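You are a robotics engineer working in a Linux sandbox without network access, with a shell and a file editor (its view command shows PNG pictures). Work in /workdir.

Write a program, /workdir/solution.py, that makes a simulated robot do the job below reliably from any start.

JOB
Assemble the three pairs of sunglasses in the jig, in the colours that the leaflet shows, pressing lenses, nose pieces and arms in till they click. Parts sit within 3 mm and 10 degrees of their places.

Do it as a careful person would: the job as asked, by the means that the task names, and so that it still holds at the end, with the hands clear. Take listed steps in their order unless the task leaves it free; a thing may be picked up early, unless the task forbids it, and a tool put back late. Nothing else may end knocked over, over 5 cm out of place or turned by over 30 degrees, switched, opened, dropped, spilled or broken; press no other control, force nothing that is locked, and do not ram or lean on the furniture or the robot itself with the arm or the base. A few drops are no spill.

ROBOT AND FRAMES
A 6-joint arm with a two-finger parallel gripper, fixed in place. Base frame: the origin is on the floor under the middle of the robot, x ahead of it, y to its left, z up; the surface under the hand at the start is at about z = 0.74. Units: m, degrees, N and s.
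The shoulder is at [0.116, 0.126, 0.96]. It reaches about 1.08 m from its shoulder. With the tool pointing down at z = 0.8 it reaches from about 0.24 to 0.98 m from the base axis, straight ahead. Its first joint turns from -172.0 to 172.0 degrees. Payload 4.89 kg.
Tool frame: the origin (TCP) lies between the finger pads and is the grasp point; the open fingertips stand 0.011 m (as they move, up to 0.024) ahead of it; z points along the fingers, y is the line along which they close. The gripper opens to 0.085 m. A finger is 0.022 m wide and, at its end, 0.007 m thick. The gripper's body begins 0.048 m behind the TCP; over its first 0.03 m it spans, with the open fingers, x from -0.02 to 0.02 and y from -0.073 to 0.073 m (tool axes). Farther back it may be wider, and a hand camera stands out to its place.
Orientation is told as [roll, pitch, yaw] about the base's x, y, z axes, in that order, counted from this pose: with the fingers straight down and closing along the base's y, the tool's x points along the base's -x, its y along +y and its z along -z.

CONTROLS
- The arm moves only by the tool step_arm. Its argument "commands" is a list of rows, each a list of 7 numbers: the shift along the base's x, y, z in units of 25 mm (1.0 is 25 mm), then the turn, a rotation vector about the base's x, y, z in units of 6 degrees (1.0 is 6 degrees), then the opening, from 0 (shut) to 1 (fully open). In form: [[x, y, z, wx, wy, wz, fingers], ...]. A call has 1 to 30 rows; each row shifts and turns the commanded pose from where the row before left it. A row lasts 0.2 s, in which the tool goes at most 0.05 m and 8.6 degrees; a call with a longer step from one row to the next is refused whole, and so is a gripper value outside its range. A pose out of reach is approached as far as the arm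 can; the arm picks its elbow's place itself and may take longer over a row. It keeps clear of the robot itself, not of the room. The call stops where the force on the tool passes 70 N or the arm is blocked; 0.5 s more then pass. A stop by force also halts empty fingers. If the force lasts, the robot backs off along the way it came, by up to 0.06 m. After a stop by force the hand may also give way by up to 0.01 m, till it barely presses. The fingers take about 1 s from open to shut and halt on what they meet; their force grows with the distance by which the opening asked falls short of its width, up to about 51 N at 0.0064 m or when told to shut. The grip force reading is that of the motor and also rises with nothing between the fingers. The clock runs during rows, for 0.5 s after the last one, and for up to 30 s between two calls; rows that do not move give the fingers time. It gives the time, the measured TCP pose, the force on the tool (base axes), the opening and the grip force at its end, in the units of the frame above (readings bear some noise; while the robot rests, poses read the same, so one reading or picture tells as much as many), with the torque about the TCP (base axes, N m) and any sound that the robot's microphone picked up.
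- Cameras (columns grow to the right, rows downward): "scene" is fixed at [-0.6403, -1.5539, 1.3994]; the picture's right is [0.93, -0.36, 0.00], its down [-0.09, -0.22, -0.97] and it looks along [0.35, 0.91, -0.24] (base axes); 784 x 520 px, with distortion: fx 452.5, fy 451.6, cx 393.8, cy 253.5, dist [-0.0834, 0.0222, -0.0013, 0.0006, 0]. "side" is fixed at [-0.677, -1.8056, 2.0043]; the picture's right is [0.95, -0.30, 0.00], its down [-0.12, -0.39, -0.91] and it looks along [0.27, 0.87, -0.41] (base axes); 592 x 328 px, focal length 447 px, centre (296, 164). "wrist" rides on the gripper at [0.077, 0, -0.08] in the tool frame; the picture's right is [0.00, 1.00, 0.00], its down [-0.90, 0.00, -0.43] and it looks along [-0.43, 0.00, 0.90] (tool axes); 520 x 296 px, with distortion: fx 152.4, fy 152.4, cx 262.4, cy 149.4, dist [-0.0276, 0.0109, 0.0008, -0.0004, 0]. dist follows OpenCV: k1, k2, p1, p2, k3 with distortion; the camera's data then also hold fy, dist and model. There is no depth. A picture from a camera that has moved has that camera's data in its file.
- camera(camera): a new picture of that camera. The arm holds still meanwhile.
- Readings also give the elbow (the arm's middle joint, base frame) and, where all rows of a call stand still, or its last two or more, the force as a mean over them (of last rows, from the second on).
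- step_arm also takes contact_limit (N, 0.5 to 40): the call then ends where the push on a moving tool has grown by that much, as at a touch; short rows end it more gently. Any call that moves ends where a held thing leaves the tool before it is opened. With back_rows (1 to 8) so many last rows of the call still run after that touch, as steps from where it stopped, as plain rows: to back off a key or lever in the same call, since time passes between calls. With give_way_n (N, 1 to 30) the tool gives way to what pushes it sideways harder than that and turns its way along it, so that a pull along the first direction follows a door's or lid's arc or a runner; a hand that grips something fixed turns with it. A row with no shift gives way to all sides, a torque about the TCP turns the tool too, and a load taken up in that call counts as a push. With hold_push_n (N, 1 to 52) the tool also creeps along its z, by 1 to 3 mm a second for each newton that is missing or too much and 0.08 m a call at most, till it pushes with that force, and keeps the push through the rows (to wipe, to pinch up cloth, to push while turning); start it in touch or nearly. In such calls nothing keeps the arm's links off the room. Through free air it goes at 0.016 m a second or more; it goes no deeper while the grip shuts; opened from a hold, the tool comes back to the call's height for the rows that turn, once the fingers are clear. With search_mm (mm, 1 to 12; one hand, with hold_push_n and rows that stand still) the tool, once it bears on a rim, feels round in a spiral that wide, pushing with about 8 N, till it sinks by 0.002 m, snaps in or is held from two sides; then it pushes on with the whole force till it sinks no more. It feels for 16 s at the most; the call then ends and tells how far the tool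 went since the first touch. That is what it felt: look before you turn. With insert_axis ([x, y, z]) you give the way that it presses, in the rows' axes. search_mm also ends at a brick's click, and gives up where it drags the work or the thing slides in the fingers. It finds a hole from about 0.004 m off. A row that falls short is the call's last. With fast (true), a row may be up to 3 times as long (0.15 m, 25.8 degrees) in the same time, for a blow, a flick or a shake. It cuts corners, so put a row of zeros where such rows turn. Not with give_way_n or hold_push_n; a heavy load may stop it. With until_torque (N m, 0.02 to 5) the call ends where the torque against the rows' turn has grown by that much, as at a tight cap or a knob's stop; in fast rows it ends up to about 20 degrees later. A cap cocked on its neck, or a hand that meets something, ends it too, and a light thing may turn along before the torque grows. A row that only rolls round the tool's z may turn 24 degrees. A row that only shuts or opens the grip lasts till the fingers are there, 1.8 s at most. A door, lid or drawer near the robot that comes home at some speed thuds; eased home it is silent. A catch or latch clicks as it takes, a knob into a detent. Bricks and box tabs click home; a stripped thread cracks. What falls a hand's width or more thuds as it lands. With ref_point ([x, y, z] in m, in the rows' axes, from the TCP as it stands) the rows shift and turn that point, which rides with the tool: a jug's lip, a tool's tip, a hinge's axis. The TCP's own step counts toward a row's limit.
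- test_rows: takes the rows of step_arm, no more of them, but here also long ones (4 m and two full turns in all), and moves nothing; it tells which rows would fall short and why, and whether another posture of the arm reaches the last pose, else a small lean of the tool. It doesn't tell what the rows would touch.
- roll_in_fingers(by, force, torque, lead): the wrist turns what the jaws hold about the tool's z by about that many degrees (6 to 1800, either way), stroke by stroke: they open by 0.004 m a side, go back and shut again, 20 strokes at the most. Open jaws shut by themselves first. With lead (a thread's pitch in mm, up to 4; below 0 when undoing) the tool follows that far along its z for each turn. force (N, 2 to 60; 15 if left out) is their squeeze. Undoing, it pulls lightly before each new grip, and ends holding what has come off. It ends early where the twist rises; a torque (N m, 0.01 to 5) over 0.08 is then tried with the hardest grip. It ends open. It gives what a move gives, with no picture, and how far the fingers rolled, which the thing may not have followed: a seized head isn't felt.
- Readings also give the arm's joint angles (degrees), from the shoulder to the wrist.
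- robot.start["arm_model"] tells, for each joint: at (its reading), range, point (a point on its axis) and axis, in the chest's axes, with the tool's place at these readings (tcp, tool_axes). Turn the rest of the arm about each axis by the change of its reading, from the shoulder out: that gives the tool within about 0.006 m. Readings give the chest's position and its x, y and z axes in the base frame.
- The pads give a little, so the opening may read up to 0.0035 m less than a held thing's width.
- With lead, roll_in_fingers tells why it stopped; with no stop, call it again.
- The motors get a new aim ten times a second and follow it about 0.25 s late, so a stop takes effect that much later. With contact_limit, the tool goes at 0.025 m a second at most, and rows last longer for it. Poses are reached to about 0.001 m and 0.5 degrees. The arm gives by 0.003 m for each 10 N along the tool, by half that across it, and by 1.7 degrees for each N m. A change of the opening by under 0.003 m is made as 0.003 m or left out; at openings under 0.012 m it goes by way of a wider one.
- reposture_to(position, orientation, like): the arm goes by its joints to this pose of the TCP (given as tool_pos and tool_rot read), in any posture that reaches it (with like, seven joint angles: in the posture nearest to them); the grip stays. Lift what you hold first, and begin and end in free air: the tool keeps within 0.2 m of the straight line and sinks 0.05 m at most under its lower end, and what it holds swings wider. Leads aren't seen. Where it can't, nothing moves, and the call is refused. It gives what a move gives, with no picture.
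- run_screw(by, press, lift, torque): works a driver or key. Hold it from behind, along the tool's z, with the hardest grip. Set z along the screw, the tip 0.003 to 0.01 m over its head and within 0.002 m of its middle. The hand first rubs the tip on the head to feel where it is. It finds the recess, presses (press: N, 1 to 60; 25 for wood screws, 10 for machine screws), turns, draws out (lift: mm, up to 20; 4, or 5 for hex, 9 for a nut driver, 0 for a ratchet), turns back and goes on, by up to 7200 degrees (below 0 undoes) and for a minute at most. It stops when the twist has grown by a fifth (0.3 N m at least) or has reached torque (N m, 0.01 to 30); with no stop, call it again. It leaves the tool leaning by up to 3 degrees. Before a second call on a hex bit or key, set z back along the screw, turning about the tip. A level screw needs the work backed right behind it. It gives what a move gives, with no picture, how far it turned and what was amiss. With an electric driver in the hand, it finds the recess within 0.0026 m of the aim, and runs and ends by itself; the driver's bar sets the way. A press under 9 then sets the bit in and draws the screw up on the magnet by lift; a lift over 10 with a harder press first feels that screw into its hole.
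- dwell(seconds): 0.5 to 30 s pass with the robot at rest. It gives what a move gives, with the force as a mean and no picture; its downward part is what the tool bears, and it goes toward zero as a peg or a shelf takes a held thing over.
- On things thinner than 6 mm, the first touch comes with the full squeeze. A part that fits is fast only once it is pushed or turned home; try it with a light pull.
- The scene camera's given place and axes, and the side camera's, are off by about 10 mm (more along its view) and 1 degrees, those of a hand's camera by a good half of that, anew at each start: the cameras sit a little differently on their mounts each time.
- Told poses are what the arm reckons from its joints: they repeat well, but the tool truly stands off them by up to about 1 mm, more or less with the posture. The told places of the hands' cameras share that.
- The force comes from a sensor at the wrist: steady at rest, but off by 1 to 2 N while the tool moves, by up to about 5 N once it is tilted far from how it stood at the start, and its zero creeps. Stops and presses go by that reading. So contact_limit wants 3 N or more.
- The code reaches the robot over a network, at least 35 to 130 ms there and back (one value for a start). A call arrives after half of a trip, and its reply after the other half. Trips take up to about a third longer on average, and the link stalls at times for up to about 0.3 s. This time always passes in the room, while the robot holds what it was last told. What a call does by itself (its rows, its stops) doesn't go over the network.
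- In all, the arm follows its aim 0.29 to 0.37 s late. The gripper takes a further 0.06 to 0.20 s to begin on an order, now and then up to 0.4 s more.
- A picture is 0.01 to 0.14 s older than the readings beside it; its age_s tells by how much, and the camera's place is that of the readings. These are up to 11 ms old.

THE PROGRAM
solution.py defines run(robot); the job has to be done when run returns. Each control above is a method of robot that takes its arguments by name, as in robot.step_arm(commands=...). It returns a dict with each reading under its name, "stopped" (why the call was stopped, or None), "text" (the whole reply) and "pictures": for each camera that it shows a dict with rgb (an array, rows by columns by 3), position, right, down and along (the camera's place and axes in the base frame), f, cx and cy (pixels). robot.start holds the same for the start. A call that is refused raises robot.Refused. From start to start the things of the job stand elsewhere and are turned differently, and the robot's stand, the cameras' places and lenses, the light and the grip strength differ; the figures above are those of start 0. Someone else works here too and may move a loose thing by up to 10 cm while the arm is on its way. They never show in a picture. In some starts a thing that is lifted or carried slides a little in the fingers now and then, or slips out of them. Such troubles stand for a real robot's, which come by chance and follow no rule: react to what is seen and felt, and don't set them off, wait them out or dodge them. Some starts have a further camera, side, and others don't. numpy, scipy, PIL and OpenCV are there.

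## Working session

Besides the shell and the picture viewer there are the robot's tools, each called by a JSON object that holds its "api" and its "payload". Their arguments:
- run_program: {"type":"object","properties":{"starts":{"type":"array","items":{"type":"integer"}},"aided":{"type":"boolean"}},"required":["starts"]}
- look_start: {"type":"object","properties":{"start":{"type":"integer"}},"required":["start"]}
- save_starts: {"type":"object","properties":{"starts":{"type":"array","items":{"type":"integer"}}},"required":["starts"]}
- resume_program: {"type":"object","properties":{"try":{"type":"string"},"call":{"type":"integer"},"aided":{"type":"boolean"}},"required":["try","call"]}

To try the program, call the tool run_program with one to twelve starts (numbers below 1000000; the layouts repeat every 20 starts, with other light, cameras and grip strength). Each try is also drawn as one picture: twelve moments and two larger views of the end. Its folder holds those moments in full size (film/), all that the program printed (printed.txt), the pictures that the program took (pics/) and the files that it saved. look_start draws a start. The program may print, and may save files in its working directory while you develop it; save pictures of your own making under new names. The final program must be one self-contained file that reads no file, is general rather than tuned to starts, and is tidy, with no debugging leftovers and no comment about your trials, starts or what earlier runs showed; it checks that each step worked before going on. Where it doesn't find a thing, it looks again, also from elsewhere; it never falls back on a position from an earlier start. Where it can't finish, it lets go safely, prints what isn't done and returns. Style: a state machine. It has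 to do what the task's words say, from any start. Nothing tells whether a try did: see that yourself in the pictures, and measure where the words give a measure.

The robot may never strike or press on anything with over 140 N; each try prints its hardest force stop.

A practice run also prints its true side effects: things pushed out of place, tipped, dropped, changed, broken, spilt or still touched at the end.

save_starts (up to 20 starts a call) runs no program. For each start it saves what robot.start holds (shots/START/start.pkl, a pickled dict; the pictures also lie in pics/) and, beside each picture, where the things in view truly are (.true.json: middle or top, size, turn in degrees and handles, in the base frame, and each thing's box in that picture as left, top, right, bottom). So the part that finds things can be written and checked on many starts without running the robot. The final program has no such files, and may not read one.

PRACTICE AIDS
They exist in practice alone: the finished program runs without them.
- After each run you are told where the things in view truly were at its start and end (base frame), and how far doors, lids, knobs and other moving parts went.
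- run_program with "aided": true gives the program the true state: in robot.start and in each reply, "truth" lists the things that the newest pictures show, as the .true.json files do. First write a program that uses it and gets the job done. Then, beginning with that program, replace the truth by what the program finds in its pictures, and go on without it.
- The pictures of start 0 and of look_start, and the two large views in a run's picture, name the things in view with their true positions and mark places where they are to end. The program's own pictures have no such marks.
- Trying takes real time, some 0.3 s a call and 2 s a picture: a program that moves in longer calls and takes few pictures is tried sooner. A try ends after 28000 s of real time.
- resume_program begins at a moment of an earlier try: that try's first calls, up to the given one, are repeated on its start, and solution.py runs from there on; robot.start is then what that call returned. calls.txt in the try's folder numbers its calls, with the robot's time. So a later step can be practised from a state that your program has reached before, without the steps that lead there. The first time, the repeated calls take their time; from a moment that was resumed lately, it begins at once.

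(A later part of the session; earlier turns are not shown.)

```bash
cd /workdir && cat src/20_vision.py
```

```text
# ---------------------------------------------------------------- pictures

def fingertip_reach(opening):
    """How far the fingertips stand ahead of the TCP."""
    return np.interp(opening, [0, 12, 20, 35, 38, 50, 60, 85],
                     [23.9, 24.2, 24.0, 23.0, 22.6, 20.8, 18.7, 10.8])


def hand_boxes(opening):
    """The gripper as boxes (x0, x1, y0, y1, z0, z1) in the tool frame."""
    inner, tip = opening / 2, fingertip_reach(opening)
    half = [(-11, 11, inner, inner + 7.3, tip - 38, tip),
            (-8, 8, inner + 7, inner + 13, tip - 38, tip - 5.5),
            (-14, 14, inner + 2, inner + 24, tip - 62, tip - 32),
            (-18, 18, inner + 2, inner + 34, -48, tip - 44),
            (-20, 20, 0, 73, -75, -46)]
    return [(x0, x1, side * y0, side * y1, z0, z1)
            for x0, x1, y0, y1, z0, z1 in half for side in SIDES]


def box_corners(boxes):
    ends = np.array(list(itertools.product((0, 1), repeat=3)))
    return np.reshape(boxes, (-1, 3, 2))[:, range(3), ends]


class View:
    """A picture of the wrist camera and the pose from which it was taken."""

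    def __init__(self, picture, tool, opening, correction):
        self.rgb = np.asarray(picture["rgb"], np.float32)
        self.focal = np.array([picture["f"], picture.get("fy", picture["f"])])
        self.centre = np.array([picture["cx"], picture["cy"]])
        self.distortion = np.array(picture.get("dist", np.zeros(5)), float)
        self.told = shift(*np.array(picture["position"]) * 1000)
        axes = np.array([picture["right"], picture["down"], picture["along"]]).T
        self.told[:3, :3] = Rotation.from_matrix(axes).as_matrix()
        self.tool, self.opening = tool, opening
        self.correct(correction)

    def correct(self, correction):
        """Sets the camera's true pose, and marks the pixels that the gripper leaves free."""
        self.pose = self.told @ correction
        self.free = np.zeros(self.rgb.shape[:2], np.uint8)
        self.free[3:-2, 2:-2] = 1
        for corners in box_corners(hand_boxes(self.opening)):
            self.cover(apply(self.tool, corners))
        return self

    def cover(self, corners):
        """Leaves out the pixels behind a convex body."""
        hull = cv2.convexHull(np.round(self.project(corners)).astype(np.int32))
        cv2.fillConvexPoly(self.free, hull, 0)
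        cv2.polylines(self.free, [hull], True, 0, 3)

    def project(self, points, camera=None):
        camera = self.pose if camera is None else camera
        local = (points - camera[:3, 3]) @ camera[:3, :3]
        depth = np.maximum(local[..., 2], 5.0)
        x, y = local[..., 0] / depth, local[..., 1] / depth
        k1, k2, p1, p2, k3 = self.distortion
        r2 = np.minimum(x * x + y * y, 5.0)
        gain = 1 + r2 * (k1 + r2 * (k2 + r2 * k3))
        bent = np.stack([x * gain + 2 * p1 * x * y + p2 * (r2 + 2 * x * x),
                         y * gain + 2 * p2 * x * y + p1 * (r2 + 2 * y * y)], -1)
        return self.centre + self.focal * bent

    def tinted(self, tint, others):
        """The same view, showing only how much of a tint each pixel has that the others lack."""
        _, sizes, axes = np.linalg.svd(unit(np.array(others)), full_matrices=False)
        own = tint - axes[sizes > 0.1].T @ axes[sizes > 0.1] @ tint
        view = copy.copy(self)
        view.rgb = np.dstack([np.maximum(100 * self.rgb @ own / (own @ own), 0).astype(np.float32)] * 3)
        view.free = self.free * ~ndimage.binary_dilation(self.rgb.max(2) > 240, iterations=3)
        return view

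    def fingertips(self):
        return self.tool @ shift(z=fingertip_reach(self.opening) - 3)

    def colours(self, pixels, interpolation=cv2.INTER_LINEAR):
        grid = pixels.astype(np.float32).reshape(-1, pixels.shape[-2], 2)
        colours = cv2.remap(self.rgb, grid, None, interpolation, borderMode=cv2.BORDER_REPLICATE)
        return colours.reshape(*pixels.shape[:-1], 3)

    def shows(self, pixels):
        rows, columns = self.free.shape
        cells = np.round(pixels).astype(int)
        return self.free[cells[..., 1].clip(0, rows - 1), cells[..., 0].clip(0, columns - 1)] > 0


# ---------------------------------------------------------------- fitting solids to edges

class Trace:
    """The picture's edges that lie next to the outline of a solid at a supposed pose."""

    STEP = 0.25

    def __init__(self, view, edges, pose, reach):
        points, directions = edges
        pixels = view.project(apply(pose, points))
        ahead = view.project(apply(pose, points + 0.1 * directions))
        shown = view.shows(pixels)
        self.view, self.points = view, points[shown]
        self.normals = unit(ahead - pixels)[shown][:, ::-1] * [1, -1]
        self.pixels, self.strength = pixels[shown], np.zeros(shown.sum())
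        if shown.any():
            self.snap_to_edges(reach)

    def snap_to_edges(self, reach):
        offsets = np.arange(-reach - 1.5, reach + 1.51, self.STEP)
        across = self.pixels[:, None] + self.normals[:, None] * offsets[:, None]
        along = self.normals[:, None, ::-1] * [0.6, -0.6]
        profile = sum(self.view.colours(across + k * along, cv2.INTER_CUBIC) for k in (-1, 0, 1)) / 3
        slope = ndimage.gaussian_filter1d(profile, 0.5 / self.STEP, axis=1, order=1) / self.STEP
        slope = np.linalg.norm(slope, axis=2)
        peaks = (slope > np.roll(slope, 1, 1)) & (slope >= np.roll(slope, -1, 1))
        appeal = np.sqrt(slope) * peaks * (abs(offsets) <= reach) / (1 + (offsets / reach) ** 2)
        each, best = np.arange(len(slope)), appeal.argmax(1).clip(1, len(offsets) - 2)
        before, top, after = (slope[each, best + k] for k in (-1, 0, 1))
        fraction = (0.5 * (after - before) / np.maximum(2 * top - before - after, 1e-6)).clip(-1, 1)
        self.pixels = self.pixels + self.normals * (offsets[best] + fraction * self.STEP)[:, None]
        self.strength = (appeal.max(1) > 0) * top ** 2 / (top ** 2 + 6.0 ** 2)

    def misses(self, pose, camera=None):
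        """By how many pixels each point of the outline misses its edge."""
        pixels = self.view.project(apply(pose, self.points), camera)
        return ((pixels - self.pixels) * self.normals).sum(1)

    def support(self, pose):
        return self.strength / (1 + (self.misses(pose) / 0.7) ** 4)


def robust_solve(misses, strength, start, spread, scale):
    """Gauss-Newton with outliers weighted down; spread tells how far each number may be from 0."""
    values, free = start.copy(), np.flatnonzero(spread)
    prior = np.diag(1 / np.asarray(spread, float)[free] ** 2)
    first = misses(values)
    jacobian = np.array([misses(values + 0.02 * np.eye(len(values))[k]) - first
                         for k in free]).T / 0.02
    for _ in range(6):
        error = first + jacobian @ (values - start)[free]
        weighted = jacobian.T * strength / (1 + (error / scale) ** 2) ** 2
        values[free] -= np.linalg.solve(weighted @ jacobian + prior,
                                        weighted @ error + prior @ values[free])
    return values


@dataclass
class Sighting:
    pose: np.ndarray
    quality: float          # the share of the outline that the pictures confirm


LEVEL = (20, 20, 0, 0, 0, 20)
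AFLOAT = (20, 20, 20, 0, 0, 20)
LOOSE = (20, 20, 20, 30, 30, 20)
WIDE, CLOSE, FINE = (6, 4, 3, 2, 1.5), (3, 2, 1.5, 1.5), (2, 1.5)       # reaches, in pixels


def fit(solid, guess, views, spread=LEVEL, reaches=(4, 3, 2, 1.5), axes=None):
    """Moves a solid from a guessed pose until its outline lies on the edges in the views.

    spread tells how far it may shift and turn in the given axes, by default those of the base.
    """
    axes = shift(*guess[:3, 3]) if axes is None else axes
    offset, change, pose, traced = inverse(axes) @ guess, np.zeros(6), guess, None
    for reach in reaches:
        if traced is None or abs(change - traced).max() > 2:
            edges = [solid.edges_from(apply(inverse(pose), view.pose[:3, 3])) for view in views]
            traced = change
        traces = [Trace(view, shown, pose, reach) for view, shown in zip(views, edges)]

        def misses(values):
            return np.concatenate([trace.misses(moved(axes, values) @ offset) for trace in traces])

        strength = np.concatenate([trace.strength for trace in traces])
        change = robust_solve(misses, strength, change, spread, 0.6 * reach)
        pose = moved(axes, change) @ offset
    support = np.concatenate([trace.support(pose) for trace in traces])
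    expected = sum(len(points) for points, _ in edges)
    return Sighting(pose, support.sum() / max(len(support), 0.35 * expected, 1))


def edge_map(view, grid):
    """The edges on a grid of points, as complex numbers whose angle is twice their direction."""
    pixels = view.project(grid)
    plan = cv2.GaussianBlur(view.colours(pixels), (0, 0), 0.7)
    down, right = np.gradient(plan, axis=(0, 1))
    edges = ((right + 1j * down) ** 2).sum(2)
    edges *= view.shows(pixels) / (abs(edges) + 7.0 ** 2)
    return cv2.GaussianBlur(np.dstack([edges.real, edges.imag]).astype(np.float32), (0, 0), 0.7)


def search(solid, view, around, span, cell, yaws):
    """Likely poses of a solid in the x-y plane of a pose, up to span (x, y) away from it."""
    margin = int(solid.radius / cell) + 2
    xs, ys = (cell * np.arange(-(half // cell) - margin, half // cell + margin + 1) for half in span)
    grid = np.stack(np.broadcast_arrays(xs, ys[:, None], solid.face), -1)
    edges = edge_map(view, apply(around, grid))
    best_score, best_yaw = -1.0, 0.0
    for yaw in yaws:
        cells = np.round(apply(turn(z=yaw), solid.plan[0]) / cell).astype(int) + margin
        doubled = -(apply(turn(z=yaw), solid.plan[1]) @ [1, 1j, 0]) ** 2 / len(cells)
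        pattern = np.zeros((2 * margin + 1, 2 * margin + 1, 2), np.float32)
        np.add.at(pattern, (cells[:, 1], cells[:, 0]), np.c_[doubled.real, doubled.imag])
        score = cv2.matchTemplate(edges, pattern, cv2.TM_CCORR)
        best_yaw = np.where(score > best_score, yaw, best_yaw)
        best_score = np.maximum(score, best_score)
    peaks = (best_score == ndimage.maximum_filter(best_score, 9)) & (best_score > 0.15)
    return [Sighting(around @ shift(xs[column + margin], ys[row + margin])
                     @ turn(z=best_yaw[row, column]), best_score[row, column])
            for row, column in np.argwhere(peaks)]


def leading(sightings, count):
    """The poses of the best sightings."""
    return [seen.pose for seen in sorted(sightings, key=lambda seen: -seen.quality)[:count]]


def best_fit(solid, guesses, views, spread=LEVEL, reaches=(4, 3, 2, 1.5)):
    fits = [fit(solid, guess, views, spread, reaches) for guess in guesses]
    return max(fits, key=lambda sighting: sighting.quality, default=Sighting(np.eye(4), 0.0))


# ---------------------------------------------------------------- colours

# Red, green and blue as shares of those of the jig's grey plate.
PLASTICS = {"white": (1.05, 1.05, 0.95), "red": (0.7, 0.25, 0.23), "black": (0.24, 0.25, 0.22)}
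TINTS = {"blue": (0.26, 0.53, 1.1), "brown": (0.6, 0.36, 0.17), "green": (0.27, 0.5, 0.28)}


def colour_at(points, views, percentile=35):
    """The colour that the views show at these points, leaving out glints."""
    samples = [np.ones(3)]
    for view in views:
        pixels = view.project(points)
        samples.append(view.colours(pixels)[view.shows(pixels)])
    return np.percentile(np.vstack(samples), percentile, axis=0)


def colour_gap(colour, other):
    """How unlike two colours are; hue counts for more than brightness."""
    ratio = np.log((np.asarray(colour) + 0.03) / (np.asarray(other) + 0.03))
    return np.linalg.norm(ratio - 0.6 * ratio.mean())


def colour_name(colour, palette):
    return min(palette, key=lambda name: colour_gap(colour, palette[name]), default="")
```

```bash
cd /workdir && cat src/25_fixtures.py src/27_leaflet.py src/30_hand.py src/40_kinds.py
```

```text
# ---------------------------------------------------------------- the jig and the camera's mount

def sight_jig(view, table):
    ahead = shift(view.tool[0, 3] + 80, view.tool[1, 3], table)
    plates = [fit(PLATE, guess, [view], AFLOAT).pose
              for guess in leading(search(PLATE, view, ahead, (280, 280), 4.0, range(-90, 90, 3)), 4)]
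    return best_fit(LOCATORS, [plate @ turn(z=yaw) for plate in plates for yaw in (0, 180)],
                    [view], AFLOAT, (2, 1.5))


def sight_fixture(solid, views, jig):
    """The lens board or the rack; they stand in a row with the jig, to its right."""
    found = search(solid, views[-1], jig @ shift(y=-320), (70, 170), 3.0, range(-9, 10, 3))
    return best_fit(solid, leading(found, 4), views)


def sight_leaflet(views, jig):
    """The leaflet leans back on its stand, somewhere behind the jig."""
    found = [seen for x in range(120, 480, 14) for yaw in range(-32, 33, 4)
             for seen in search(LEAFLET, views[-1], jig @ shift(x) @ turn(z=yaw) @ ON_STAND,
                                (0, 240), 6.0, [0])]
    return best_fit(LEAFLET, leading(found, 5), views)


def left_edge(view, jig):
    """The y up to which the hand may go: where the table's colour ends, a wall may begin."""
    strips = [apply(jig, [[x, y, 0] for x in range(-150, 50, 5)]) for y in range(200, 900, 10)]
    colours = unit(np.array([colour_at(strip, [view]) for strip in strips]))
    alike = np.linalg.norm(colours - np.median(colours[:20], axis=0), axis=1) < 0.07
    return strips[np.flatnonzero(alike).max(initial=20)][:, 1].min() - 10


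def calibrate(views, jig):
    """Finds the camera's true place on the hand, and the jig's, whose height has been felt."""
    sightings = []
    for view in views:
        found = [seen for z in (-8, 0, 8)
                 for seen in search(LOCATORS, view, shift(z=z) @ jig, (30, 30), 2.0, [0])]
        sightings.append(best_fit(LOCATORS, leading(found, 2), [view], AFLOAT))
    shown = [(view, seen.pose) for view, seen in zip(views, sightings) if seen.quality > 0.4]
    if len(shown) < len(views) - 1:
        raise Setback("the jig doesn't show clearly")
    values = np.zeros(12)
    for scale in (50, 50, 1, 0.8):
        traces = [Trace(view, LOCATORS.edges_from(apply(inverse(pose), view.pose[:3, 3])), pose, 1.5)
                  for view, pose in shown]

        def misses(numbers):
            return np.concatenate([
                trace.misses(moved(jig, numbers[6:]), moved(trace.view.told, numbers[:6]))
                for trace in traces])

        values = robust_solve(misses, np.concatenate([trace.strength for trace in traces]),
                              values, (20, 20, 20, 3, 3, 3) + LEVEL, scale)
        correction, found = moved(np.eye(4), values[:6]), moved(jig, values[6:])
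        if scale <= 1:
            shown = [(view.correct(correction), found) for view in views]
    if fit(LOCATORS, found, views, LEVEL, (1.5,)).quality < 0.5:
        raise Setback("the pictures of the jig don't agree")
    return correction, found
# ---------------------------------------------------------------- reading the leaflet

# The last two drawings on the page: the finished job from above, and seen at a slant.
PLAN_SCALE = 0.417
PLAN = Solid([(PLAN_SCALE * rectangle(-124, 124, -89, 89), 0.2)], 2.0, floor=-0.2, crisp_top=True)
PLAN_ON_PAGE, SKETCH_ON_PAGE = shift(-83, -129), shift(-65, 35)


def read_colours(leaflet, plan_view, sketch_view):
    return [("white", "blue"), ("red", "brown"), ("black", "green")]
# ---------------------------------------------------------------- the hand

FULL_OPENING = 85.0
ROW_SHIFT, ROW_TURN, ROWS_PER_CALL = 25.0, 6.0, 30


class Hand:
    """Moves the gripper and keeps what it last felt and heard."""

    def __init__(self, robot):
        self.robot, self.clicked = robot, False
        self.mount, self.correction = None, np.eye(4)       # of the camera, once calibrated
        self.read(robot.start)
        self.aim, self.asked = self.pose, min(self.opening, FULL_OPENING)
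        model = robot.start["arm_model"]
        self.pivot = 1000 * np.array(model["point"][0])
        self.sidestep = (1000 * np.array(model["tcp"]) - self.pivot) @ model["axis"][1]

    def read(self, reply):
        roll, pitch, yaw = reply["tool_rot"]
        self.pose = (shift(*1000 * np.array(reply["tool_pos"]))
                     @ turn(z=yaw) @ turn(y=pitch) @ turn(x=roll) @ turn(y=180))
        self.force = np.array(reply["force"], float)
        self.opening, self.squeeze = 1000 * reply["opening"], reply["finger_force"]
        self.stopped = reply["stopped"]
        self.clicked |= bool(re.search("heard:.*(snap|click)", reply["text"]))

    def heading(self, pose):
        """The angle of the arm's first joint at a pose."""
        x, y = pose[:2, 3] - self.pivot[:2]
        return np.degrees(np.arctan2(y, x) - np.arcsin(min(1, self.sidestep / np.hypot(x, y))))

    def wrist_roll(self, pose):
        return wrapped(self.heading(pose) - yaw_of(pose))

    def path(self, start, goal, stride):
        """Poses along a straight line, turning the way round that the wrist can follow."""
        yaws = [self.heading(pose) - self.wrist_roll(pose) for pose in (start, goal)]
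        first, last = turn(z=-yaws[0]) @ start, turn(z=-yaws[1]) @ goal
        lean, swing, way = turn_between(first, last), yaws[1] - yaws[0], (goal - start)[:3, 3]
        count = int(max(np.linalg.norm(way) / stride, (np.linalg.norm(lean) + abs(swing)) / 8)) + 2
        return [placed(turn(z=yaws[0] + share * swing) @ turn(*share * lean) @ first,
                       place_of(start) + share * way) for share in np.linspace(0, 1, count)]

    def rows_along(self, poses):
        return [np.r_[(after - before)[:3, 3] / ROW_SHIFT, turn_between(before, after) / ROW_TURN,
                      self.asked / FULL_OPENING].tolist() for before, after in zip(poses, poses[1:])]

    def reaches(self, goal):
        """Whether the arm can take a pose, with a little to spare."""
        if abs(self.wrist_roll(goal)) > 160:
            return False
        further = shift(*6 * unit(goal[:2, 3])) @ goal
        rows = self.rows_along(self.path(self.aim, further, 40.0)[:-1:4] + [further])
        return "would fall short" not in self.robot.test_rows(commands=rows)["text"]

    def move(self, goal, stride=40.0, **options):
        """Goes straight to a pose, and tells whether nothing stopped it."""
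        rows, start = self.rows_along(self.path(self.aim, goal, stride)), self.aim
        for first in range(0, len(rows), ROWS_PER_CALL):
            self.read(self.robot.step_arm(commands=rows[first:first + ROWS_PER_CALL], **options))
            if self.stopped:
                way = unit((goal - start)[:3, 3])
                on_line = shift(*way * ((self.pose - start)[:3, 3] @ way)) @ start
                self.aim = on_line if "row's line" in self.stopped else self.pose
                return False
        self.aim = goal
        return True

    def glide(self, goal, stride=40.0):
        """A move through free air, after which the aim is known to lie close to the reading."""
        if not self.move(goal, stride):
            raise Setback(f"a move was stopped: {self.stopped}")
        place = place_of(self.pose) + (self.aim - self.pose)[:3, 3].clip(-0.8, 0.8)
        self.aim = placed(turn(*turn_between(self.pose, self.aim).clip(-0.4, 0.4)) @ self.pose, place)

    def lift(self, height):
        self.glide(shift(z=height) @ self.aim, 15.0)

    def feel(self, way, limit=3.5):
        """Moves gently by a vector, and tells whether it touched something."""
        return not self.move(shift(*way) @ self.aim, max(1.0, np.linalg.norm(way) / 25),
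                             contact_limit=limit)

    def push(self, force, depth):
        """Pushes straight down until it clicks, or the force or depth is reached; then eases off."""
        start, rest, zero = self.pose, self.aim, self.force
        for _ in range(40):
            load, sunk = self.force - zero, start[2, 3] - self.pose[2, 3]
            if self.clicked or load[2] > force or sunk > depth:
                break
            relief = (0.6 * (start - self.pose)[:2, 3] + 0.15 * load[:2]).clip(-1, 1)
            if not self.move(shift(*relief, -min(2.0, force / 6)) @ self.aim):
                break
        self.move(at_height(rest, self.pose[2, 3]))
        return self.clicked

    def holds(self, width):
        return self.squeeze > 8 and -3.0 < self.opening - width < 2.5

    def grip(self, opening):
        self.asked = float(np.clip(opening, 0, FULL_OPENING))
        self.move(self.aim)

    def view(self):
        picture = self.robot.camera(camera="wrist")["pictures"]["wrist"]
        return View(picture, self.pose, self.opening, self.correction)
# ---------------------------------------------------------------- the four kinds of part

AROUND = np.c_[rectangle(-2.5, 2.5, -2.5, 2.5), np.zeros(4)]


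@dataclass
class Grip:
    tool: np.ndarray        # the tool's pose in the part's axes
    width: float
    opening: float          # on the way in
    cost: float
    direct: bool = True     # otherwise the part has to be set down and gripped anew
    grounded: bool = False  # the fingertips go down onto what the part lies on


def pinch(point, yaw, pitch, width, along=0.0):
    """The tool pose whose fingertips end at a point, so far along their width."""
    return downward(*point, yaw, pitch) @ shift(-along, 0, -fingertip_reach(width))


def sine(angle):
    return np.sin(np.radians(abs(angle)))


class Kind:
    """How a kind of part is found, gripped and fitted."""

    palette = PLASTICS
    unlit_share = 35            # the percentage of it that is surely free of glints
    symmetries = (0,)
    spread = LEVEL
    looks = ((150, 0, 10),)     # distance, yaw and pitch of the close looks before gripping
    least_quality = 0.55
    squeeze = 20.0              # how far the fingers are told to close beyond its width
    lift = 28.0
    detent = 0.0                # how far over its seat it rests until it is pressed in
    underside = 0.0             # how far its origin is from what it lies on

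    def store(self, bench):
        """The middle of the place where parts of this kind are kept."""
        return apply(bench.jig, [0, 200, 0])

    def lying(self, bench, view, spot, span, heights=(0, BOARD_TOP, PLATE_TOP)):
        """Likely poses of parts that lie flat on the table or on a fixture."""
        found = []
        for height in heights:
            plane = shift(*spot[:2], bench.table + height + self.underside)
            found += [seen for seen in search(self.solid, view, plane, (span, span), *self.raster)
                      if height in bench.ground(apply(seen.pose, AROUND))]
        return leading(found, 10)

    def sightings(self, bench, views, spot, span):
        return [fit(self.solid, guess, views, self.spread, CLOSE)
                for guess in self.lying(bench, views[-1], spot, span)]

    def sight_held(self, view, pose, reaches):
        return fit(self.solid, pose, [view], self.in_hand, reaches, view.fingertips())


class Frame(Kind):
    """Held by the peg on its bridge, and laid between the locators."""

    name, solid, raster = "frame", FRAME, (2.0, range(0, 360, 6))
    seats = [np.eye(4)]
    spread = (20, 20, 0.1, 0.1, 0.1, 20)
    least_quality = 0.65
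    in_hand = (3, 1, 0.1, 0.3, 0.3, 10)

    def sightings(self, bench, views, spot, span):
        return [best_fit(FRAME, [guess, guess @ turn(z=180)], views, self.spread, CLOSE)
                for guess in self.lying(bench, views[-1], spot, span)[:6]]

    def grips(self, pose):
        for pitch, yaw in itertools.product((0, -12, -18, -24), range(0, 360, 15)):
            point = (0, PEG_Y, RIM_TOP + 1.0 + 5 * sine(pitch))
            yield Grip(pinch(point, yaw, pitch, PEG_WIDTH, 6 * bool(pitch)), PEG_WIDTH, 14, -pitch)


class Lens(Kind):
    """Held by its edges, let into its rim and pressed in with the shut fingers."""

    name, solid, raster = "lens", LENS, (1.5, range(0, 180, 10))
    seats = [shift(side * RIM_X, 0, LENS_SEAT) for side in SIDES]
    palette, unlit_share, symmetries = TINTS, 15, (0, 180)
    looks = ((160, -90, -8), (165, -90, 20))
    least_quality = 0.6
    in_hand = (3, 1, 0.15, 0.2, 1, 5)
    squeeze, detent, underside = 4.0, 1.2, LENS_UNDER

    # The planes in which it can lean on a post.
    LEANS = [turn(z=way) @ shift(12) @ turn(y=tilt) @ shift(out, 0, LENS_UNDER)
             for way in range(0, 360, 30) for tilt, out in ((34, 3), (24, 16))]

    def store(self, bench):
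        return apply(bench.board, [0, 0, POST_TOP])

    def sightings(self, bench, views, spot, span):
        """Its tilt shows poorly, so it is taken for level unless a slant fits clearly better."""
        guesses = self.lying(bench, views[-1], spot, span, (0, BOARD_TOP, PLATE_TOP, POST_TOP))
        found = [fit(LENS, guess, views, LEVEL, CLOSE) for guess in guesses]
        for post in bench.posts():
            if apart(post, shift(*spot)) < span + 20:
                guesses += leading([seen for lean in self.LEANS for seen in
                                    search(LENS, views[-1], post @ lean, (10, 8), *self.raster)], 6)
        for guess in guesses:
            seen = fit(LENS, guess, views, LOOSE, CLOSE)
            edge = apply(seen.pose, LENS.points)
            if tilt_of(seen.pose) < 48 and -5 < min(edge[:, 2] - bench.table - bench.ground(edge)) < 7:
                found.append(Sighting(seen.pose, seen.quality - 0.08))
        return found

    def grips(self, pose):
        level = tilt_of(pose) < 0.5
        for yaw, pitch, along, (depth, shallow), gap in itertools.product(
                (0, 180, 90, -90), (0, 10, -10, 20, -20, 30, -30), (0, 4, -4, 7, -7),
                ((4.0, 0), (3.0, 1.5), (0.5, 12)), (7, 4.5)):
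            width = LENS_LONG if yaw % 180 else LENS_SHORT
            grounded = depth < LENS_UNDER
            direct = level and width == LENS_SHORT and pitch == 0
            if not (grounded and (pitch or tilt_of(pose) > 12)):
                yield Grip(pinch((0, 0, -depth), yaw, pitch, width, along), width, width + gap,
                           shallow + 6 * (not direct) + abs(pitch) / 20 + (along / 4.5) ** 2
                           + (7 - gap) / 2, direct, grounded)


class Nose(Kind):
    """Held across its pads and pressed onto the peg."""

    name, solid, raster = "nose piece", NOSE, (1.2, range(0, 360, 12))
    seats = [shift(0, PEG_Y, RIM_TOP)]
    palette = {}
    spread = (20, 20, 0.3, 0.3, 0.3, 20)
    looks = ((140, 0, -5), (150, 0, 20))
    in_hand = (3, 1, 0.15, 0.2, 0.5, 1)
    detent = 2.2

    def grips(self, pose):
        for pitch, yaw, gap, along in itertools.product((0, -12, -22), (90, -90), (11, 5), (0, 6, -6)):
            point = (0, -4, max(2.8, 1.0 + (11 - along) * sine(pitch)))
            yield Grip(pinch(point, yaw, pitch, NOSE_WIDTH, along), NOSE_WIDTH, NOSE_WIDTH + gap,
                       point[2] - pitch + (11 - gap) / 3 + abs(along) / 2)


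class Arm(Kind):
    """Drawn from the rack by its bend and pressed into its socket."""

    name, solid, raster = "arm", ARM, (1.5, range(0, 360, 4))
    seats = [shift(side * SOCKET_X, SOCKET_Y, SOCKET_FLOOR) @ UPRIGHT for side in SIDES]
    spread = (1, 1, 0, 2, 2, 2)
    looks = ((210, -70, 0), (210, -110, 0))
    least_quality = 0.45
    in_hand = (0, 0.5, 0, 1, 0, 0)
    lift, detent = 50.0, 2.5

    def store(self, bench):
        return apply(bench.rack, [0, 0, 110])

    def sightings(self, bench, views, spot, span):
        return [fit(ARM, bench.rack @ slot @ turn(z=yaw) @ turn(x=2) @ UPRIGHT, views, self.spread, CLOSE)
                for slot in SLOTS for yaw in (0, 180)
                if apart(bench.rack @ slot, shift(*spot)) < span + 20]

    def sight_held(self, view, pose, reaches):
        """It is seen edge-on: its sides tell how it leans one way, its shoulder the other."""
        seen = super().sight_held(view, pose, reaches[-2:])
        shoulder = SHOULDERS[int(apply(inverse(pose), view.pose[:3, 3])[0] > 0)]
        end = fit(shoulder, seen.pose, [view], (0, 0, 0, 0, 10, 0), reaches, view.fingertips())
        return Sighting(end.pose if end.quality > 0.5 else seen.pose, seen.quality)

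    def grips(self, pose):
        for yaw in (90, -90):
            tool = inverse(UPRIGHT) @ pinch((0, -2, 95), yaw, 0, ARM_THICK)
            yield Grip(tool, ARM_THICK, 17, 3.0 * (yaw < 0))


FRAMES, LENSES, NOSES, ARMS = KINDS = Frame(), Lens(), Nose(), Arm()
```

```bash
cd /workdir && cat src/50_bench.py
```

```text
# ---------------------------------------------------------------- the bench

WRIST_BOXES = [(-46, 46, -46, 46, -290, -75), (20, 108, -38, 38, -135, -58)]    # wrist, camera


@dataclass(eq=False)
class Part:
    kind: Kind
    colour: str
    pose: np.ndarray
    quality: float
    fitted: bool = False

    def middle(self):
        return apply(self.pose, self.kind.solid.body.mean(0))

    def overlaps(self, other):
        inside = other.kind.solid.contains(apply(inverse(other.pose) @ self.pose, self.kind.solid.body))
        return inside.mean() > 0.15 or np.linalg.norm(other.middle() - self.middle()) < 22


class Bench:
    """What is known to be on the table, and how the hand gets about and looks at it."""

    def __init__(self, hand):
        self.hand, self.parts, self.table, self.left_edge = hand, [], TABLE_ABOUT, np.inf
        self.jig = self.board = self.rack = self.leaflet = self.grey = None

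    def posts(self):
        return [self.board @ post for post in POSTS]

    def fixtures(self):
        return ([(PLATE, self.jig), (BOARD, self.board), (RACK, self.rack)]
                + [(POST, post) for post in self.posts()])

    def ground(self, points):
        """How high the fixtures stand over the table at these points."""
        return np.max([solid.height_at(apply(inverse(pose), points)[:, :2])
                       for solid, pose in self.fixtures()], axis=0)

    def obstacles(self, but):
        """All that is in the way; the hand goes among the racked arms only to take one."""
        return (self.fixtures() + [(STAND, self.leaflet)]
                + [(part.kind.solid, part.pose) for part in self.parts if part is not but]
                + [(FULL_RACK, self.rack)] * (but is None))

    def clear(self, tool, opening, margin, but=None, load=()):
        """Whether the hand at this pose, with the boxes of its load, touches nothing."""
        boxes = np.sort(np.reshape(hand_boxes(opening) + WRIST_BOXES + list(load), (-1, 3, 2)))
        boxes = boxes + [-margin, margin]
        corners = apply(tool, box_corners(boxes).reshape(-1, 3))
        if corners[:, 2].min() < self.table or corners[:, 1].max() > self.left_edge:
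            return False
        for solid, pose in self.obstacles(but):
            if apart(pose, tool) < solid.radius + 220:
                edges = apply(inverse(tool) @ pose, solid.points)[:, None]
                if (solid.contains(apply(inverse(pose), corners)).any()
                        or ((edges > boxes[..., 0]) & (edges < boxes[..., 1])).all(2).any()):
                    return False
        return True

    def travel(self, goal, part=None, held=None):
        """Goes up, across and down to a pose, as low as is clear for the hand and its part."""
        hand, load = self.hand, []
        if part:
            points = apply(held, part.kind.solid.points)
            load = [np.c_[points.min(0), points.max(0)].ravel()]
        lowest = max(hand.aim[2, 3], goal[2, 3])
        for height in np.arange(lowest, lowest + 400, 12):
            way = hand.path(at_height(hand.aim, height), at_height(goal, height), 15.0)
            if all(self.clear(pose, opening, 6.0, part, load)
                   for pose in way for opening in {round(hand.opening), round(hand.asked)}):
                break
        else:
            raise Setback("there is no clear way")
        for pose in (way[0], way[-1]):
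            if height > min(hand.aim[2, 3], goal[2, 3]) and abs(pose - hand.aim).max() > 0.02:
                hand.glide(pose)
        hand.glide(goal)

    def view_of(self, spot, distance, yaw, pitch):
        """Takes a picture of a spot, from as near to the wished-for pose as there is room."""
        self.hand.asked = FULL_OPENING
        changes = sorted(itertools.product(range(0, 200, 20), (0, -40, 40, -90, 90), (0, -15, -30, -50)),
                         key=lambda change: change[0] + abs(change[1]) - 1.5 * change[2])
        for further, swing, nod in changes:
            tool = (downward(*spot, yaw + swing, pitch + nod)
                    @ shift(*-apply(self.hand.mount, [0, 0, distance + further])))
            if self.clear(tool, FULL_OPENING, 14.0) and self.hand.reaches(tool):
                self.travel(tool)
                return self.hand.view()
        raise Setback("there is no room to look")

    def look_for(self, kind, spot, span, looks):
        """Looks for parts of a kind around a spot, and returns those that are new."""
        views = [self.view_of(spot, *look) for look in looks]
        return self.take_note(kind, kind.sightings(self, views, spot, span), views)

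    def look_again(self, part, swing):
        """Replaces what is known of a loose part by what a close look shows."""
        self.parts.remove(part)
        return self.look_for(part.kind, part.middle(), 24, np.add(part.kind.looks, (0, swing, 0)))

    def take_note(self, kind, sightings, views):
        """Adds the sightings that are clear, of a likely colour and not already known."""
        new = []
        for seen in sorted(sightings, key=lambda seen: -seen.quality):
            colour = colour_at(apply(seen.pose, kind.solid.body), views, kind.unlit_share) / self.grey
            part = Part(kind, colour_name(colour, kind.palette), seen.pose, seen.quality)
            if (seen.quality > kind.least_quality
                    and (kind is not LENSES or colour_gap(colour, TINTS[part.colour]) < 0.5)
                    and not any(part.overlaps(other) for other in self.parts if other.kind is kind)):
                self.parts.append(part)
                new.append(part)
        return new

    def stations(self, near):
        """Spots from which the whole table is seen, the nearest first."""
        spots = [apply(self.jig, [x, y, 0]) for x in (-150, 20, 190, 310) for y in range(-420, 700, 190)
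                 if x < 300 or y > 0]
        spots = [spot for spot in spots if spot[1] < self.left_edge
                 and not STAND.contains(apply(inverse(self.leaflet), spot + [-60, 0, 5]))]
        return sorted(spots, key=lambda spot: np.linalg.norm(spot - near))
```

```bash
cd /workdir && cat src/60_machine.py
```

```text
# ---------------------------------------------------------------- the state machine

TRIES = 8                   # for each part, and for getting ready
PRESS_FORCE = 54.0
HOVER = 14.0
SWINGS = (0, 80, -40)       # each new look at a thing comes from another side


@dataclass(eq=False)
class Task:
    kind: Kind
    colour: str
    nest: int
    seat: np.ndarray        # in the axes of the frame
    tries: int = 0
    put_off: int = 0
    done: bool = False

    def __str__(self):
        return f"{self.colour} {self.kind.name} of pair {self.nest + 1}".strip()


class Assembly:
    """Each state is a method that does one step, checks it and returns the next state.

    survey -> calibrate -> take_stock -> read_leaflet -> choose
    choose -> find -> plan -> pick -> gauge -> align -> set_in -> (press) -> check -> choose
    choose -> inspect -> finish; a Setback leads to recover.
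    """

    def __init__(self, robot):
        self.robot, self.hand = robot, Hand(robot)
        self.bench = Bench(self.hand)
        self.tasks, self.frames, self.false_starts = [], {}, 0
        self.task = self.part = self.grip = self.held = self.seat = self.rest = self.lost_at = None
        self.failed, self.laid = None, False

    def run(self):
        state = self.survey
        while state:
            try:
                state = state()
            except (Setback, self.robot.Refused) as trouble:
                print(f"{self.task or 'getting ready'}: {trouble}")
                self.failed, state = state, self.finish if state == self.recover else self.recover

    # ---- getting ready

    def survey(self):
        """Finds the jig from high above, with the camera's mount as it is told."""
        hand, bench = self.hand, self.bench
        hand.asked, height = FULL_OPENING, bench.table + 280 + 15 * self.false_starts
        hand.glide(at_height(hand.aim, height))
        for x, y in itertools.product((560, 680), (-50, -300, 200)):
            hand.glide(downward(x, y, height))
            seen = sight_jig(hand.view(), bench.table)
            if seen.quality > 0.5:
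                bench.jig = at_height(seen.pose, bench.table)
                return self.calibrate
        raise Setback("the jig is not to be seen")

    def calibrate(self):
        """Views the empty jig from all sides and feels its height."""
        hand, bench, views = self.hand, self.bench, []
        hand.glide(at_height(bench.jig @ downward(-40, 0, 0), hand.aim[2, 3]))
        for x, z, yaw, pitch in ((-70, 90, -150, 0), (-20, 80, -90, 0), (-40, 90, 0, -25),
                                 (-40, 110, 0, 20), (-70, 90, 125, 0), (-20, 80, 75, 0),
                                 (-40, 70, 0, 0)):
            hand.glide(bench.jig @ downward(x, 0, z, yaw, pitch))
            views.append(hand.view())
        hand.grip(0)
        hand.glide(bench.jig @ pinch((-42, 0, PLATE_TOP + 12), 0, 0, 0))
        if not hand.feel([0, 0, -24]):
            raise Setback("the jig was not felt")
        bench.table = hand.pose[2, 3] - fingertip_reach(0) - PLATE_TOP
        hand.lift(50)
        hand.correction, bench.jig = calibrate(views, at_height(bench.jig, bench.table))
        hand.mount = inverse(views[-1].tool) @ views[-1].pose
        bench.grey = colour_at(apply(bench.jig, PLATE.body), views)
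        return self.take_stock

    def take_stock(self):
        """Finds the leaflet, the table's edge, and the rack and lens board with what they hold."""
        hand, bench, views = self.hand, self.bench, []
        hand.asked = FULL_OPENING
        for pose in ((-40, -40, 220, 0, -45), (-10, 60, 200, -15, -40), (-60, 380, 250),
                     (-45, -200, 250), (-45, -300, 250)):
            hand.glide(bench.jig @ shift(-10 * self.false_starts) @ downward(*pose))
            views.append(hand.view())
        seen = [sight_leaflet(views[1::-1], bench.jig), sight_fixture(BOARD, views[3:], bench.jig),
                sight_fixture(RACK, views[3:], bench.jig)]
        if min(sighting.quality for sighting in seen) < 0.45:
            raise Setback("the leaflet, the lens board or the rack is not to be seen")
        bench.leaflet, bench.board, bench.rack = (sighting.pose for sighting in seen)
        bench.left_edge = left_edge(views[2], bench.jig)
        for kind, swing in itertools.product((ARMS, LENSES), SWINGS):
            if sum(part.kind is kind for part in bench.parts) < len(NESTS) * len(kind.seats):
                bench.look_for(kind, kind.store(bench), 130, np.add(kind.looks, (0, swing, 0)))
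        return self.read_leaflet

    def read_leaflet(self):
        """Reads each pair's colours, and lists the work in the leaflet's order."""
        bench = self.bench
        yaw, further = yaw_of(bench.leaflet), 8 * self.false_starts
        views = [bench.view_of(place_of(bench.leaflet @ drawing), 135 + further, yaw, -35)
                 for drawing in (PLAN_ON_PAGE @ shift(x=15), SKETCH_ON_PAGE)]
        colours = read_colours(bench.leaflet, *views)
        self.tasks = [Task(kind, next((name for name in colours[nest] if name in kind.palette), ""),
                           nest, seat)
                      for kind in KINDS for nest in reversed(range(len(NESTS))) for seat in kind.seats]
        return self.choose

    # ---- one part

    def choose(self):
        """Takes the kinds in their order; a part for which there was no room waits for its like."""
        self.part = self.held = self.lost_at = None
        self.laid = False
        tasks = [task for task in self.tasks if not task.done and task.tries < TRIES
                 and (task.kind is FRAMES or task.nest in self.frames)]
        self.task = min(tasks, key=lambda task: (KINDS.index(task.kind), task.put_off), default=None)
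        return self.find if self.task else self.inspect

    def wanted(self, parts):
        """The handiest of these parts that will do for the task."""
        fitting = [part for part in parts if not part.fitted
                   and (part.kind, part.colour) == (self.task.kind, self.task.colour)]
        return max(fitting, key=lambda part: part.quality - tilt_of(part.pose) / 100, default=None)

    def find(self):
        """Looks closely at a part that is known, and searches the table while there is none."""
        bench, kind = self.bench, self.task.kind
        near = kind.store(bench) if self.lost_at is None else self.lost_at
        searches = [(spot, look) for look in ((210, 0, 15), (240, -60, 10))
                    for spot in [near] + bench.stations(near)]
        doubts = 0
        while searches and doubts < 25:
            known = self.wanted(bench.parts)
            if known is None:
                spot, look = searches.pop(0)
                bench.look_for(kind, spot, 130, [look])
                continue
            swing = SWINGS[(self.task.tries + doubts) % len(SWINGS)]
            self.part = self.wanted(bench.look_again(known, swing))
            if self.part:
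                return self.plan
            doubts += 1
            if doubts == 1:
                searches.insert(0, (known.middle(), searches[0][1]))
        self.task.tries += TRIES // 2
        raise Setback("it is not to be found")

    def frame_pose(self):
        frame = self.frames.get(self.task.nest)
        return frame.pose if frame else self.bench.jig @ NESTS[self.task.nest]

    def plan(self):
        """Chooses the best grip for which there is room, both here and where the part goes."""
        hand, bench, part = self.hand, self.bench, self.part
        posts = [post @ shift(z=LENS_UNDER) @ turn(z=90) for post in bench.posts()
                 if all(other is part or apart(other.pose, post) > 48 for other in bench.parts)]
        rests = sorted(posts, key=lambda post: apart(post, part.pose))[:2]
        options = []
        for grip, yaw in itertools.product(part.kind.grips(part.pose), part.kind.symmetries):
            for goal in [self.frame_pose() @ self.task.seat] if grip.direct else rests:
                ends = part.pose @ grip.tool, goal @ turn(z=yaw) @ grip.tool
                awkward = sum((hand.wrist_roll(end) / 120) ** 2 + tilt_of(end) / 15 for end in ends)
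                options.append((grip.cost + awkward, grip, goal, yaw, ends))
        for _, grip, goal, yaw, (take, leave) in sorted(options, key=lambda option: option[0]):
            if (bench.clear(take, grip.opening, 0.6, part) and bench.clear(take, grip.width, 0.3, part)
                    and bench.clear(take @ shift(z=-25), grip.opening, 5.0, part)
                    and bench.clear(shift(z=HOVER) @ leave, grip.opening, 6.0, part)
                    and hand.reaches(take) and hand.reaches(leave)):
                self.grip, self.seat, self.rest = grip, self.task.seat @ turn(z=yaw), goal @ turn(z=yaw)
                return self.pick
        return self.put_off

    def put_off(self):
        """There is no room to grip the part: makes sure of what is in the way, and turns to others."""
        print(f"{self.task}: there is no room to grip it")
        self.task.put_off += 1
        self.task.tries += 1
        self.part.quality /= 2
        for other in list(self.bench.parts):
            if (other is not self.part and not other.fitted
                    and min(apart(other.pose, self.part.pose), apart(other.pose, self.frame_pose())) < 90):
                self.bench.look_again(other, SWINGS[self.task.put_off % len(SWINGS)])
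        return self.choose

    def pick(self):
        hand, part, grip = self.hand, self.part, self.grip
        self.lost_at = part.middle()
        hand.asked = max(grip.opening + 16, 30)
        self.bench.travel(part.pose @ grip.tool @ shift(z=-part.kind.lift))
        seen = fit(part.kind.solid, part.pose, [hand.view()], (1, 1, 0, 0, 0, 1), CLOSE)
        if seen.quality < 0.55 * part.quality:
            raise Setback("it is no longer where it was")
        part.pose = seen.pose
        take = part.pose @ grip.tool
        hand.asked = grip.opening
        hand.glide(take @ shift(z=14 - part.kind.lift))
        touched = hand.feel((take @ shift(z=4.0 * grip.grounded) - hand.aim)[:3, 3], 4.0)
        if touched and (inverse(take) @ hand.pose)[2, 3] < -1.8:
            raise Setback("the fingers met something on the way in")
        hand.grip(grip.width - part.kind.squeeze)
        if not hand.holds(grip.width):
            raise Setback("the fingers missed it")
        held = inverse(hand.pose) @ part.pose
        self.held, self.laid = shift(y=-(held @ grip.tool)[1, 3]) @ held, False
        hand.lift(part.kind.lift)
        return self.gauge

    def carry(self, goal):
        """Brings the held part to a pose."""
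        self.bench.travel(goal @ inverse(self.held), self.part, self.held)
        if not self.hand.holds(self.grip.width):
            raise Setback("it slipped out of the fingers")

    def gauge(self):
        """Measures how the part sits in the fingers, with bare table behind it."""
        hand, bench, kind = self.hand, self.bench, self.part.kind
        bare = apply(bench.jig, [-70, -127, 0])
        if kind is ARMS:
            self.carry(placed(self.rest, bare + [0, 0, 18]))
            if not hand.feel([0, 0, -30], 3.0):
                raise Setback("its end was not felt")
            self.held = inverse(hand.pose) @ at_height(hand.pose @ self.held, bench.table)
            hand.lift(20)
        elif kind is LENSES:
            self.carry(placed(self.rest, bare + [0, 0, 35]))
        seen = kind.sight_held(hand.view(), hand.pose @ self.held, WIDE)
        if seen.quality < 0.3:
            raise Setback("it is not to be seen in the fingers")
        self.held = inverse(hand.pose) @ seen.pose
        return self.align if self.grip.direct else self.set_aside

    def set_aside(self):
        """Lays a lens that was awkward to grip squarely on a free post."""
        self.carry(shift(z=HOVER) @ self.rest)
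        self.hand.feel([0, 0, -HOVER - 3], 3.0)
        self.let_go()
        self.part.pose = self.rest
        self.task.tries += 1
        return self.find if self.task.tries < TRIES else self.choose

    def let_go(self):
        self.part.pose, self.held = self.hand.pose @ self.held, None
        self.lost_at = self.part.middle()
        self.hand.grip(max(self.grip.width + 6, 14))
        self.hand.lift(self.part.kind.lift)

    def align(self):
        """Holds the part over its seat, and measures both in one picture."""
        hand, kind, frame = self.hand, self.part.kind, self.frames.get(self.task.nest)
        self.carry(shift(z=HOVER + 4 * (kind is ARMS)) @ self.frame_pose() @ self.seat)
        view = hand.view()
        seen = kind.sight_held(view, hand.pose @ self.held, FINE)
        if kind is FRAMES:
            self.held = inverse(hand.pose) @ seen.pose
        view.cover(apply(hand.pose @ self.held, kind.solid.points))
        if frame:
            below = fit(FRAME, frame.pose, [view], LEVEL, CLOSE)
            frame.pose = below.pose
        else:
            below = fit(LOCATORS, self.bench.jig, [view], (1, 1, 0, 0, 0, 0.2), FINE)
            self.bench.jig = below.pose
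        if below.quality < 0.3:
            raise Setback("its seat is not to be seen")
        return self.set_in

    def set_in(self):
        """Lowers the part until it touches, trying beside that spot while it doesn't go in."""
        hand, kind = self.hand, self.part.kind
        goal, hand.clicked = self.frame_pose() @ self.seat, False
        beside = [(0, 0, 0)] * (7 if kind is LENSES else 2)
        if kind is not LENSES:
            beside += [apply(turn(z=angle), [radius, 0, 0])
                       for radius in (1.3, 2.6) for angle in (0, 180, 60, 240, 120, 300)]
        hand.glide(at_height(goal @ inverse(self.held), hand.aim[2, 3] - 4))
        for attempt, offset in enumerate(beside):
            if attempt:
                across = (shift(*offset) @ goal - hand.pose @ self.held)[:2, 3]
                hand.lift(3)
                hand.glide(shift(*0.6 * across) @ hand.aim)
            if not hand.feel([0, 0, -24], 3.0):
                raise Setback("its seat was not felt")
            if kind is not LENSES:
                hand.push(5, 12)
            miss = (hand.pose @ self.held - goal)[:3, 3]
            if (np.linalg.norm(miss[:2]) < 0.45 + 0.08 * attempt if kind is LENSES
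                    else hand.clicked or miss[2] < kind.detent + 1.5):
                break
        else:
            raise Setback("it doesn't go into its seat")
        if kind in (NOSES, ARMS):
            hand.push(PRESS_FORCE, 6)
        if kind is ARMS and not hand.clicked:
            raise Setback("it didn't click")
        self.let_go()
        return self.check if hand.clicked or kind is FRAMES else self.press

    def press(self):
        """Presses a part that lies in its seat with the shut fingers, till it clicks."""
        hand, kind, self.laid = self.hand, self.part.kind, True
        goal = self.frame_pose() @ self.seat
        top = {LENSES: LENS_OVER, NOSES: NOSE_HIGH}[kind]
        hand.grip(0)
        onto = pinch(place_of(goal) + [0, 0, top], yaw_of(hand.aim), 0, 0)
        hand.glide(shift(z=8) @ onto)
        hand.feel([0, 0, -12], 3.0)
        if (hand.pose - onto)[2, 3] < kind.detent + 1.5:
            hand.push(PRESS_FORCE, 5)
        hand.lift(20)
        if not hand.clicked:
            raise Setback("it didn't click")
        return self.check

    def take_out(self):
        """Prepares to grip a part again that lies in its seat but would not click."""
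        part, kind = self.part, self.part.kind
        raised = shift(z=kind.detent) @ self.frame_pose() @ self.seat
        self.hand.asked = 60
        self.hand.glide(raised @ self.grip.tool @ shift(z=-kind.lift))
        seen = fit(kind.solid, raised, [self.hand.view()], LEVEL, WIDE)
        if seen.quality < 0.4:
            self.laid = False
            return self.find
        part.pose, part.quality = seen.pose, seen.quality
        if kind is LENSES:
            self.grip = Grip(pinch((0, 0, 0), yaw_of(self.grip.tool), 0, LENS_SHORT),
                             LENS_SHORT, LENS_SHORT + 5, 0, grounded=True)
        return self.pick

    def check(self):
        """Sees that the part is in its place."""
        part, goal = self.part, self.frame_pose() @ self.seat
        self.hand.grip(50)
        seen = fit(part.kind.solid, goal, [self.hand.view()], (1, 1, 0, 0, 0, 2), FINE)
        if part.kind is FRAMES:
            if seen.quality < 0.4 or apart(seen.pose, goal) > 2:
                raise Setback("it doesn't lie in its nest")
            self.frames[self.task.nest], goal = part, seen.pose
        part.pose, part.fitted, self.task.done = goal, True, True
        return self.choose

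    # ---- setbacks and the end

    def recover(self):
        hand = self.hand
        if self.task is None:
            self.false_starts += 1
            hand.lift(30)
            return self.survey if self.false_starts < TRIES and not self.tasks else self.finish
        self.task.tries += 1
        if self.held is not None and hand.holds(self.grip.width):
            hand.lift(HOVER)
            return self.gauge if self.task.tries < TRIES else self.put_back
        if self.held is not None:
            self.lost_at = place_of(at_height(hand.pose, self.bench.table))
            self.bench.parts.remove(self.part)
            self.held = None
        hand.grip(hand.opening + 6)
        hand.lift(30)
        if self.task.tries >= TRIES:
            return self.choose
        if self.laid:
            return self.take_out if self.failed == self.press else self.press
        return self.find

    def put_back(self):
        self.carry(shift(z=self.part.kind.lift) @ self.part.pose)
        self.hand.feel([0, 0, -self.part.kind.lift - 2])
        self.let_go()
        return self.choose

    def inspect(self):
        return self.finish

    def finish(self):
        self.hand.move(at_height(self.hand.aim, self.bench.table + 280))
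        undone = [str(task) for task in self.tasks if not task.done]
        if self.tasks and not undone:
            print("All three pairs are assembled.")
        else:
            print("Not done:", ", ".join(undone) or "the whole job")


def run(robot):
    Assembly(robot).run()
```

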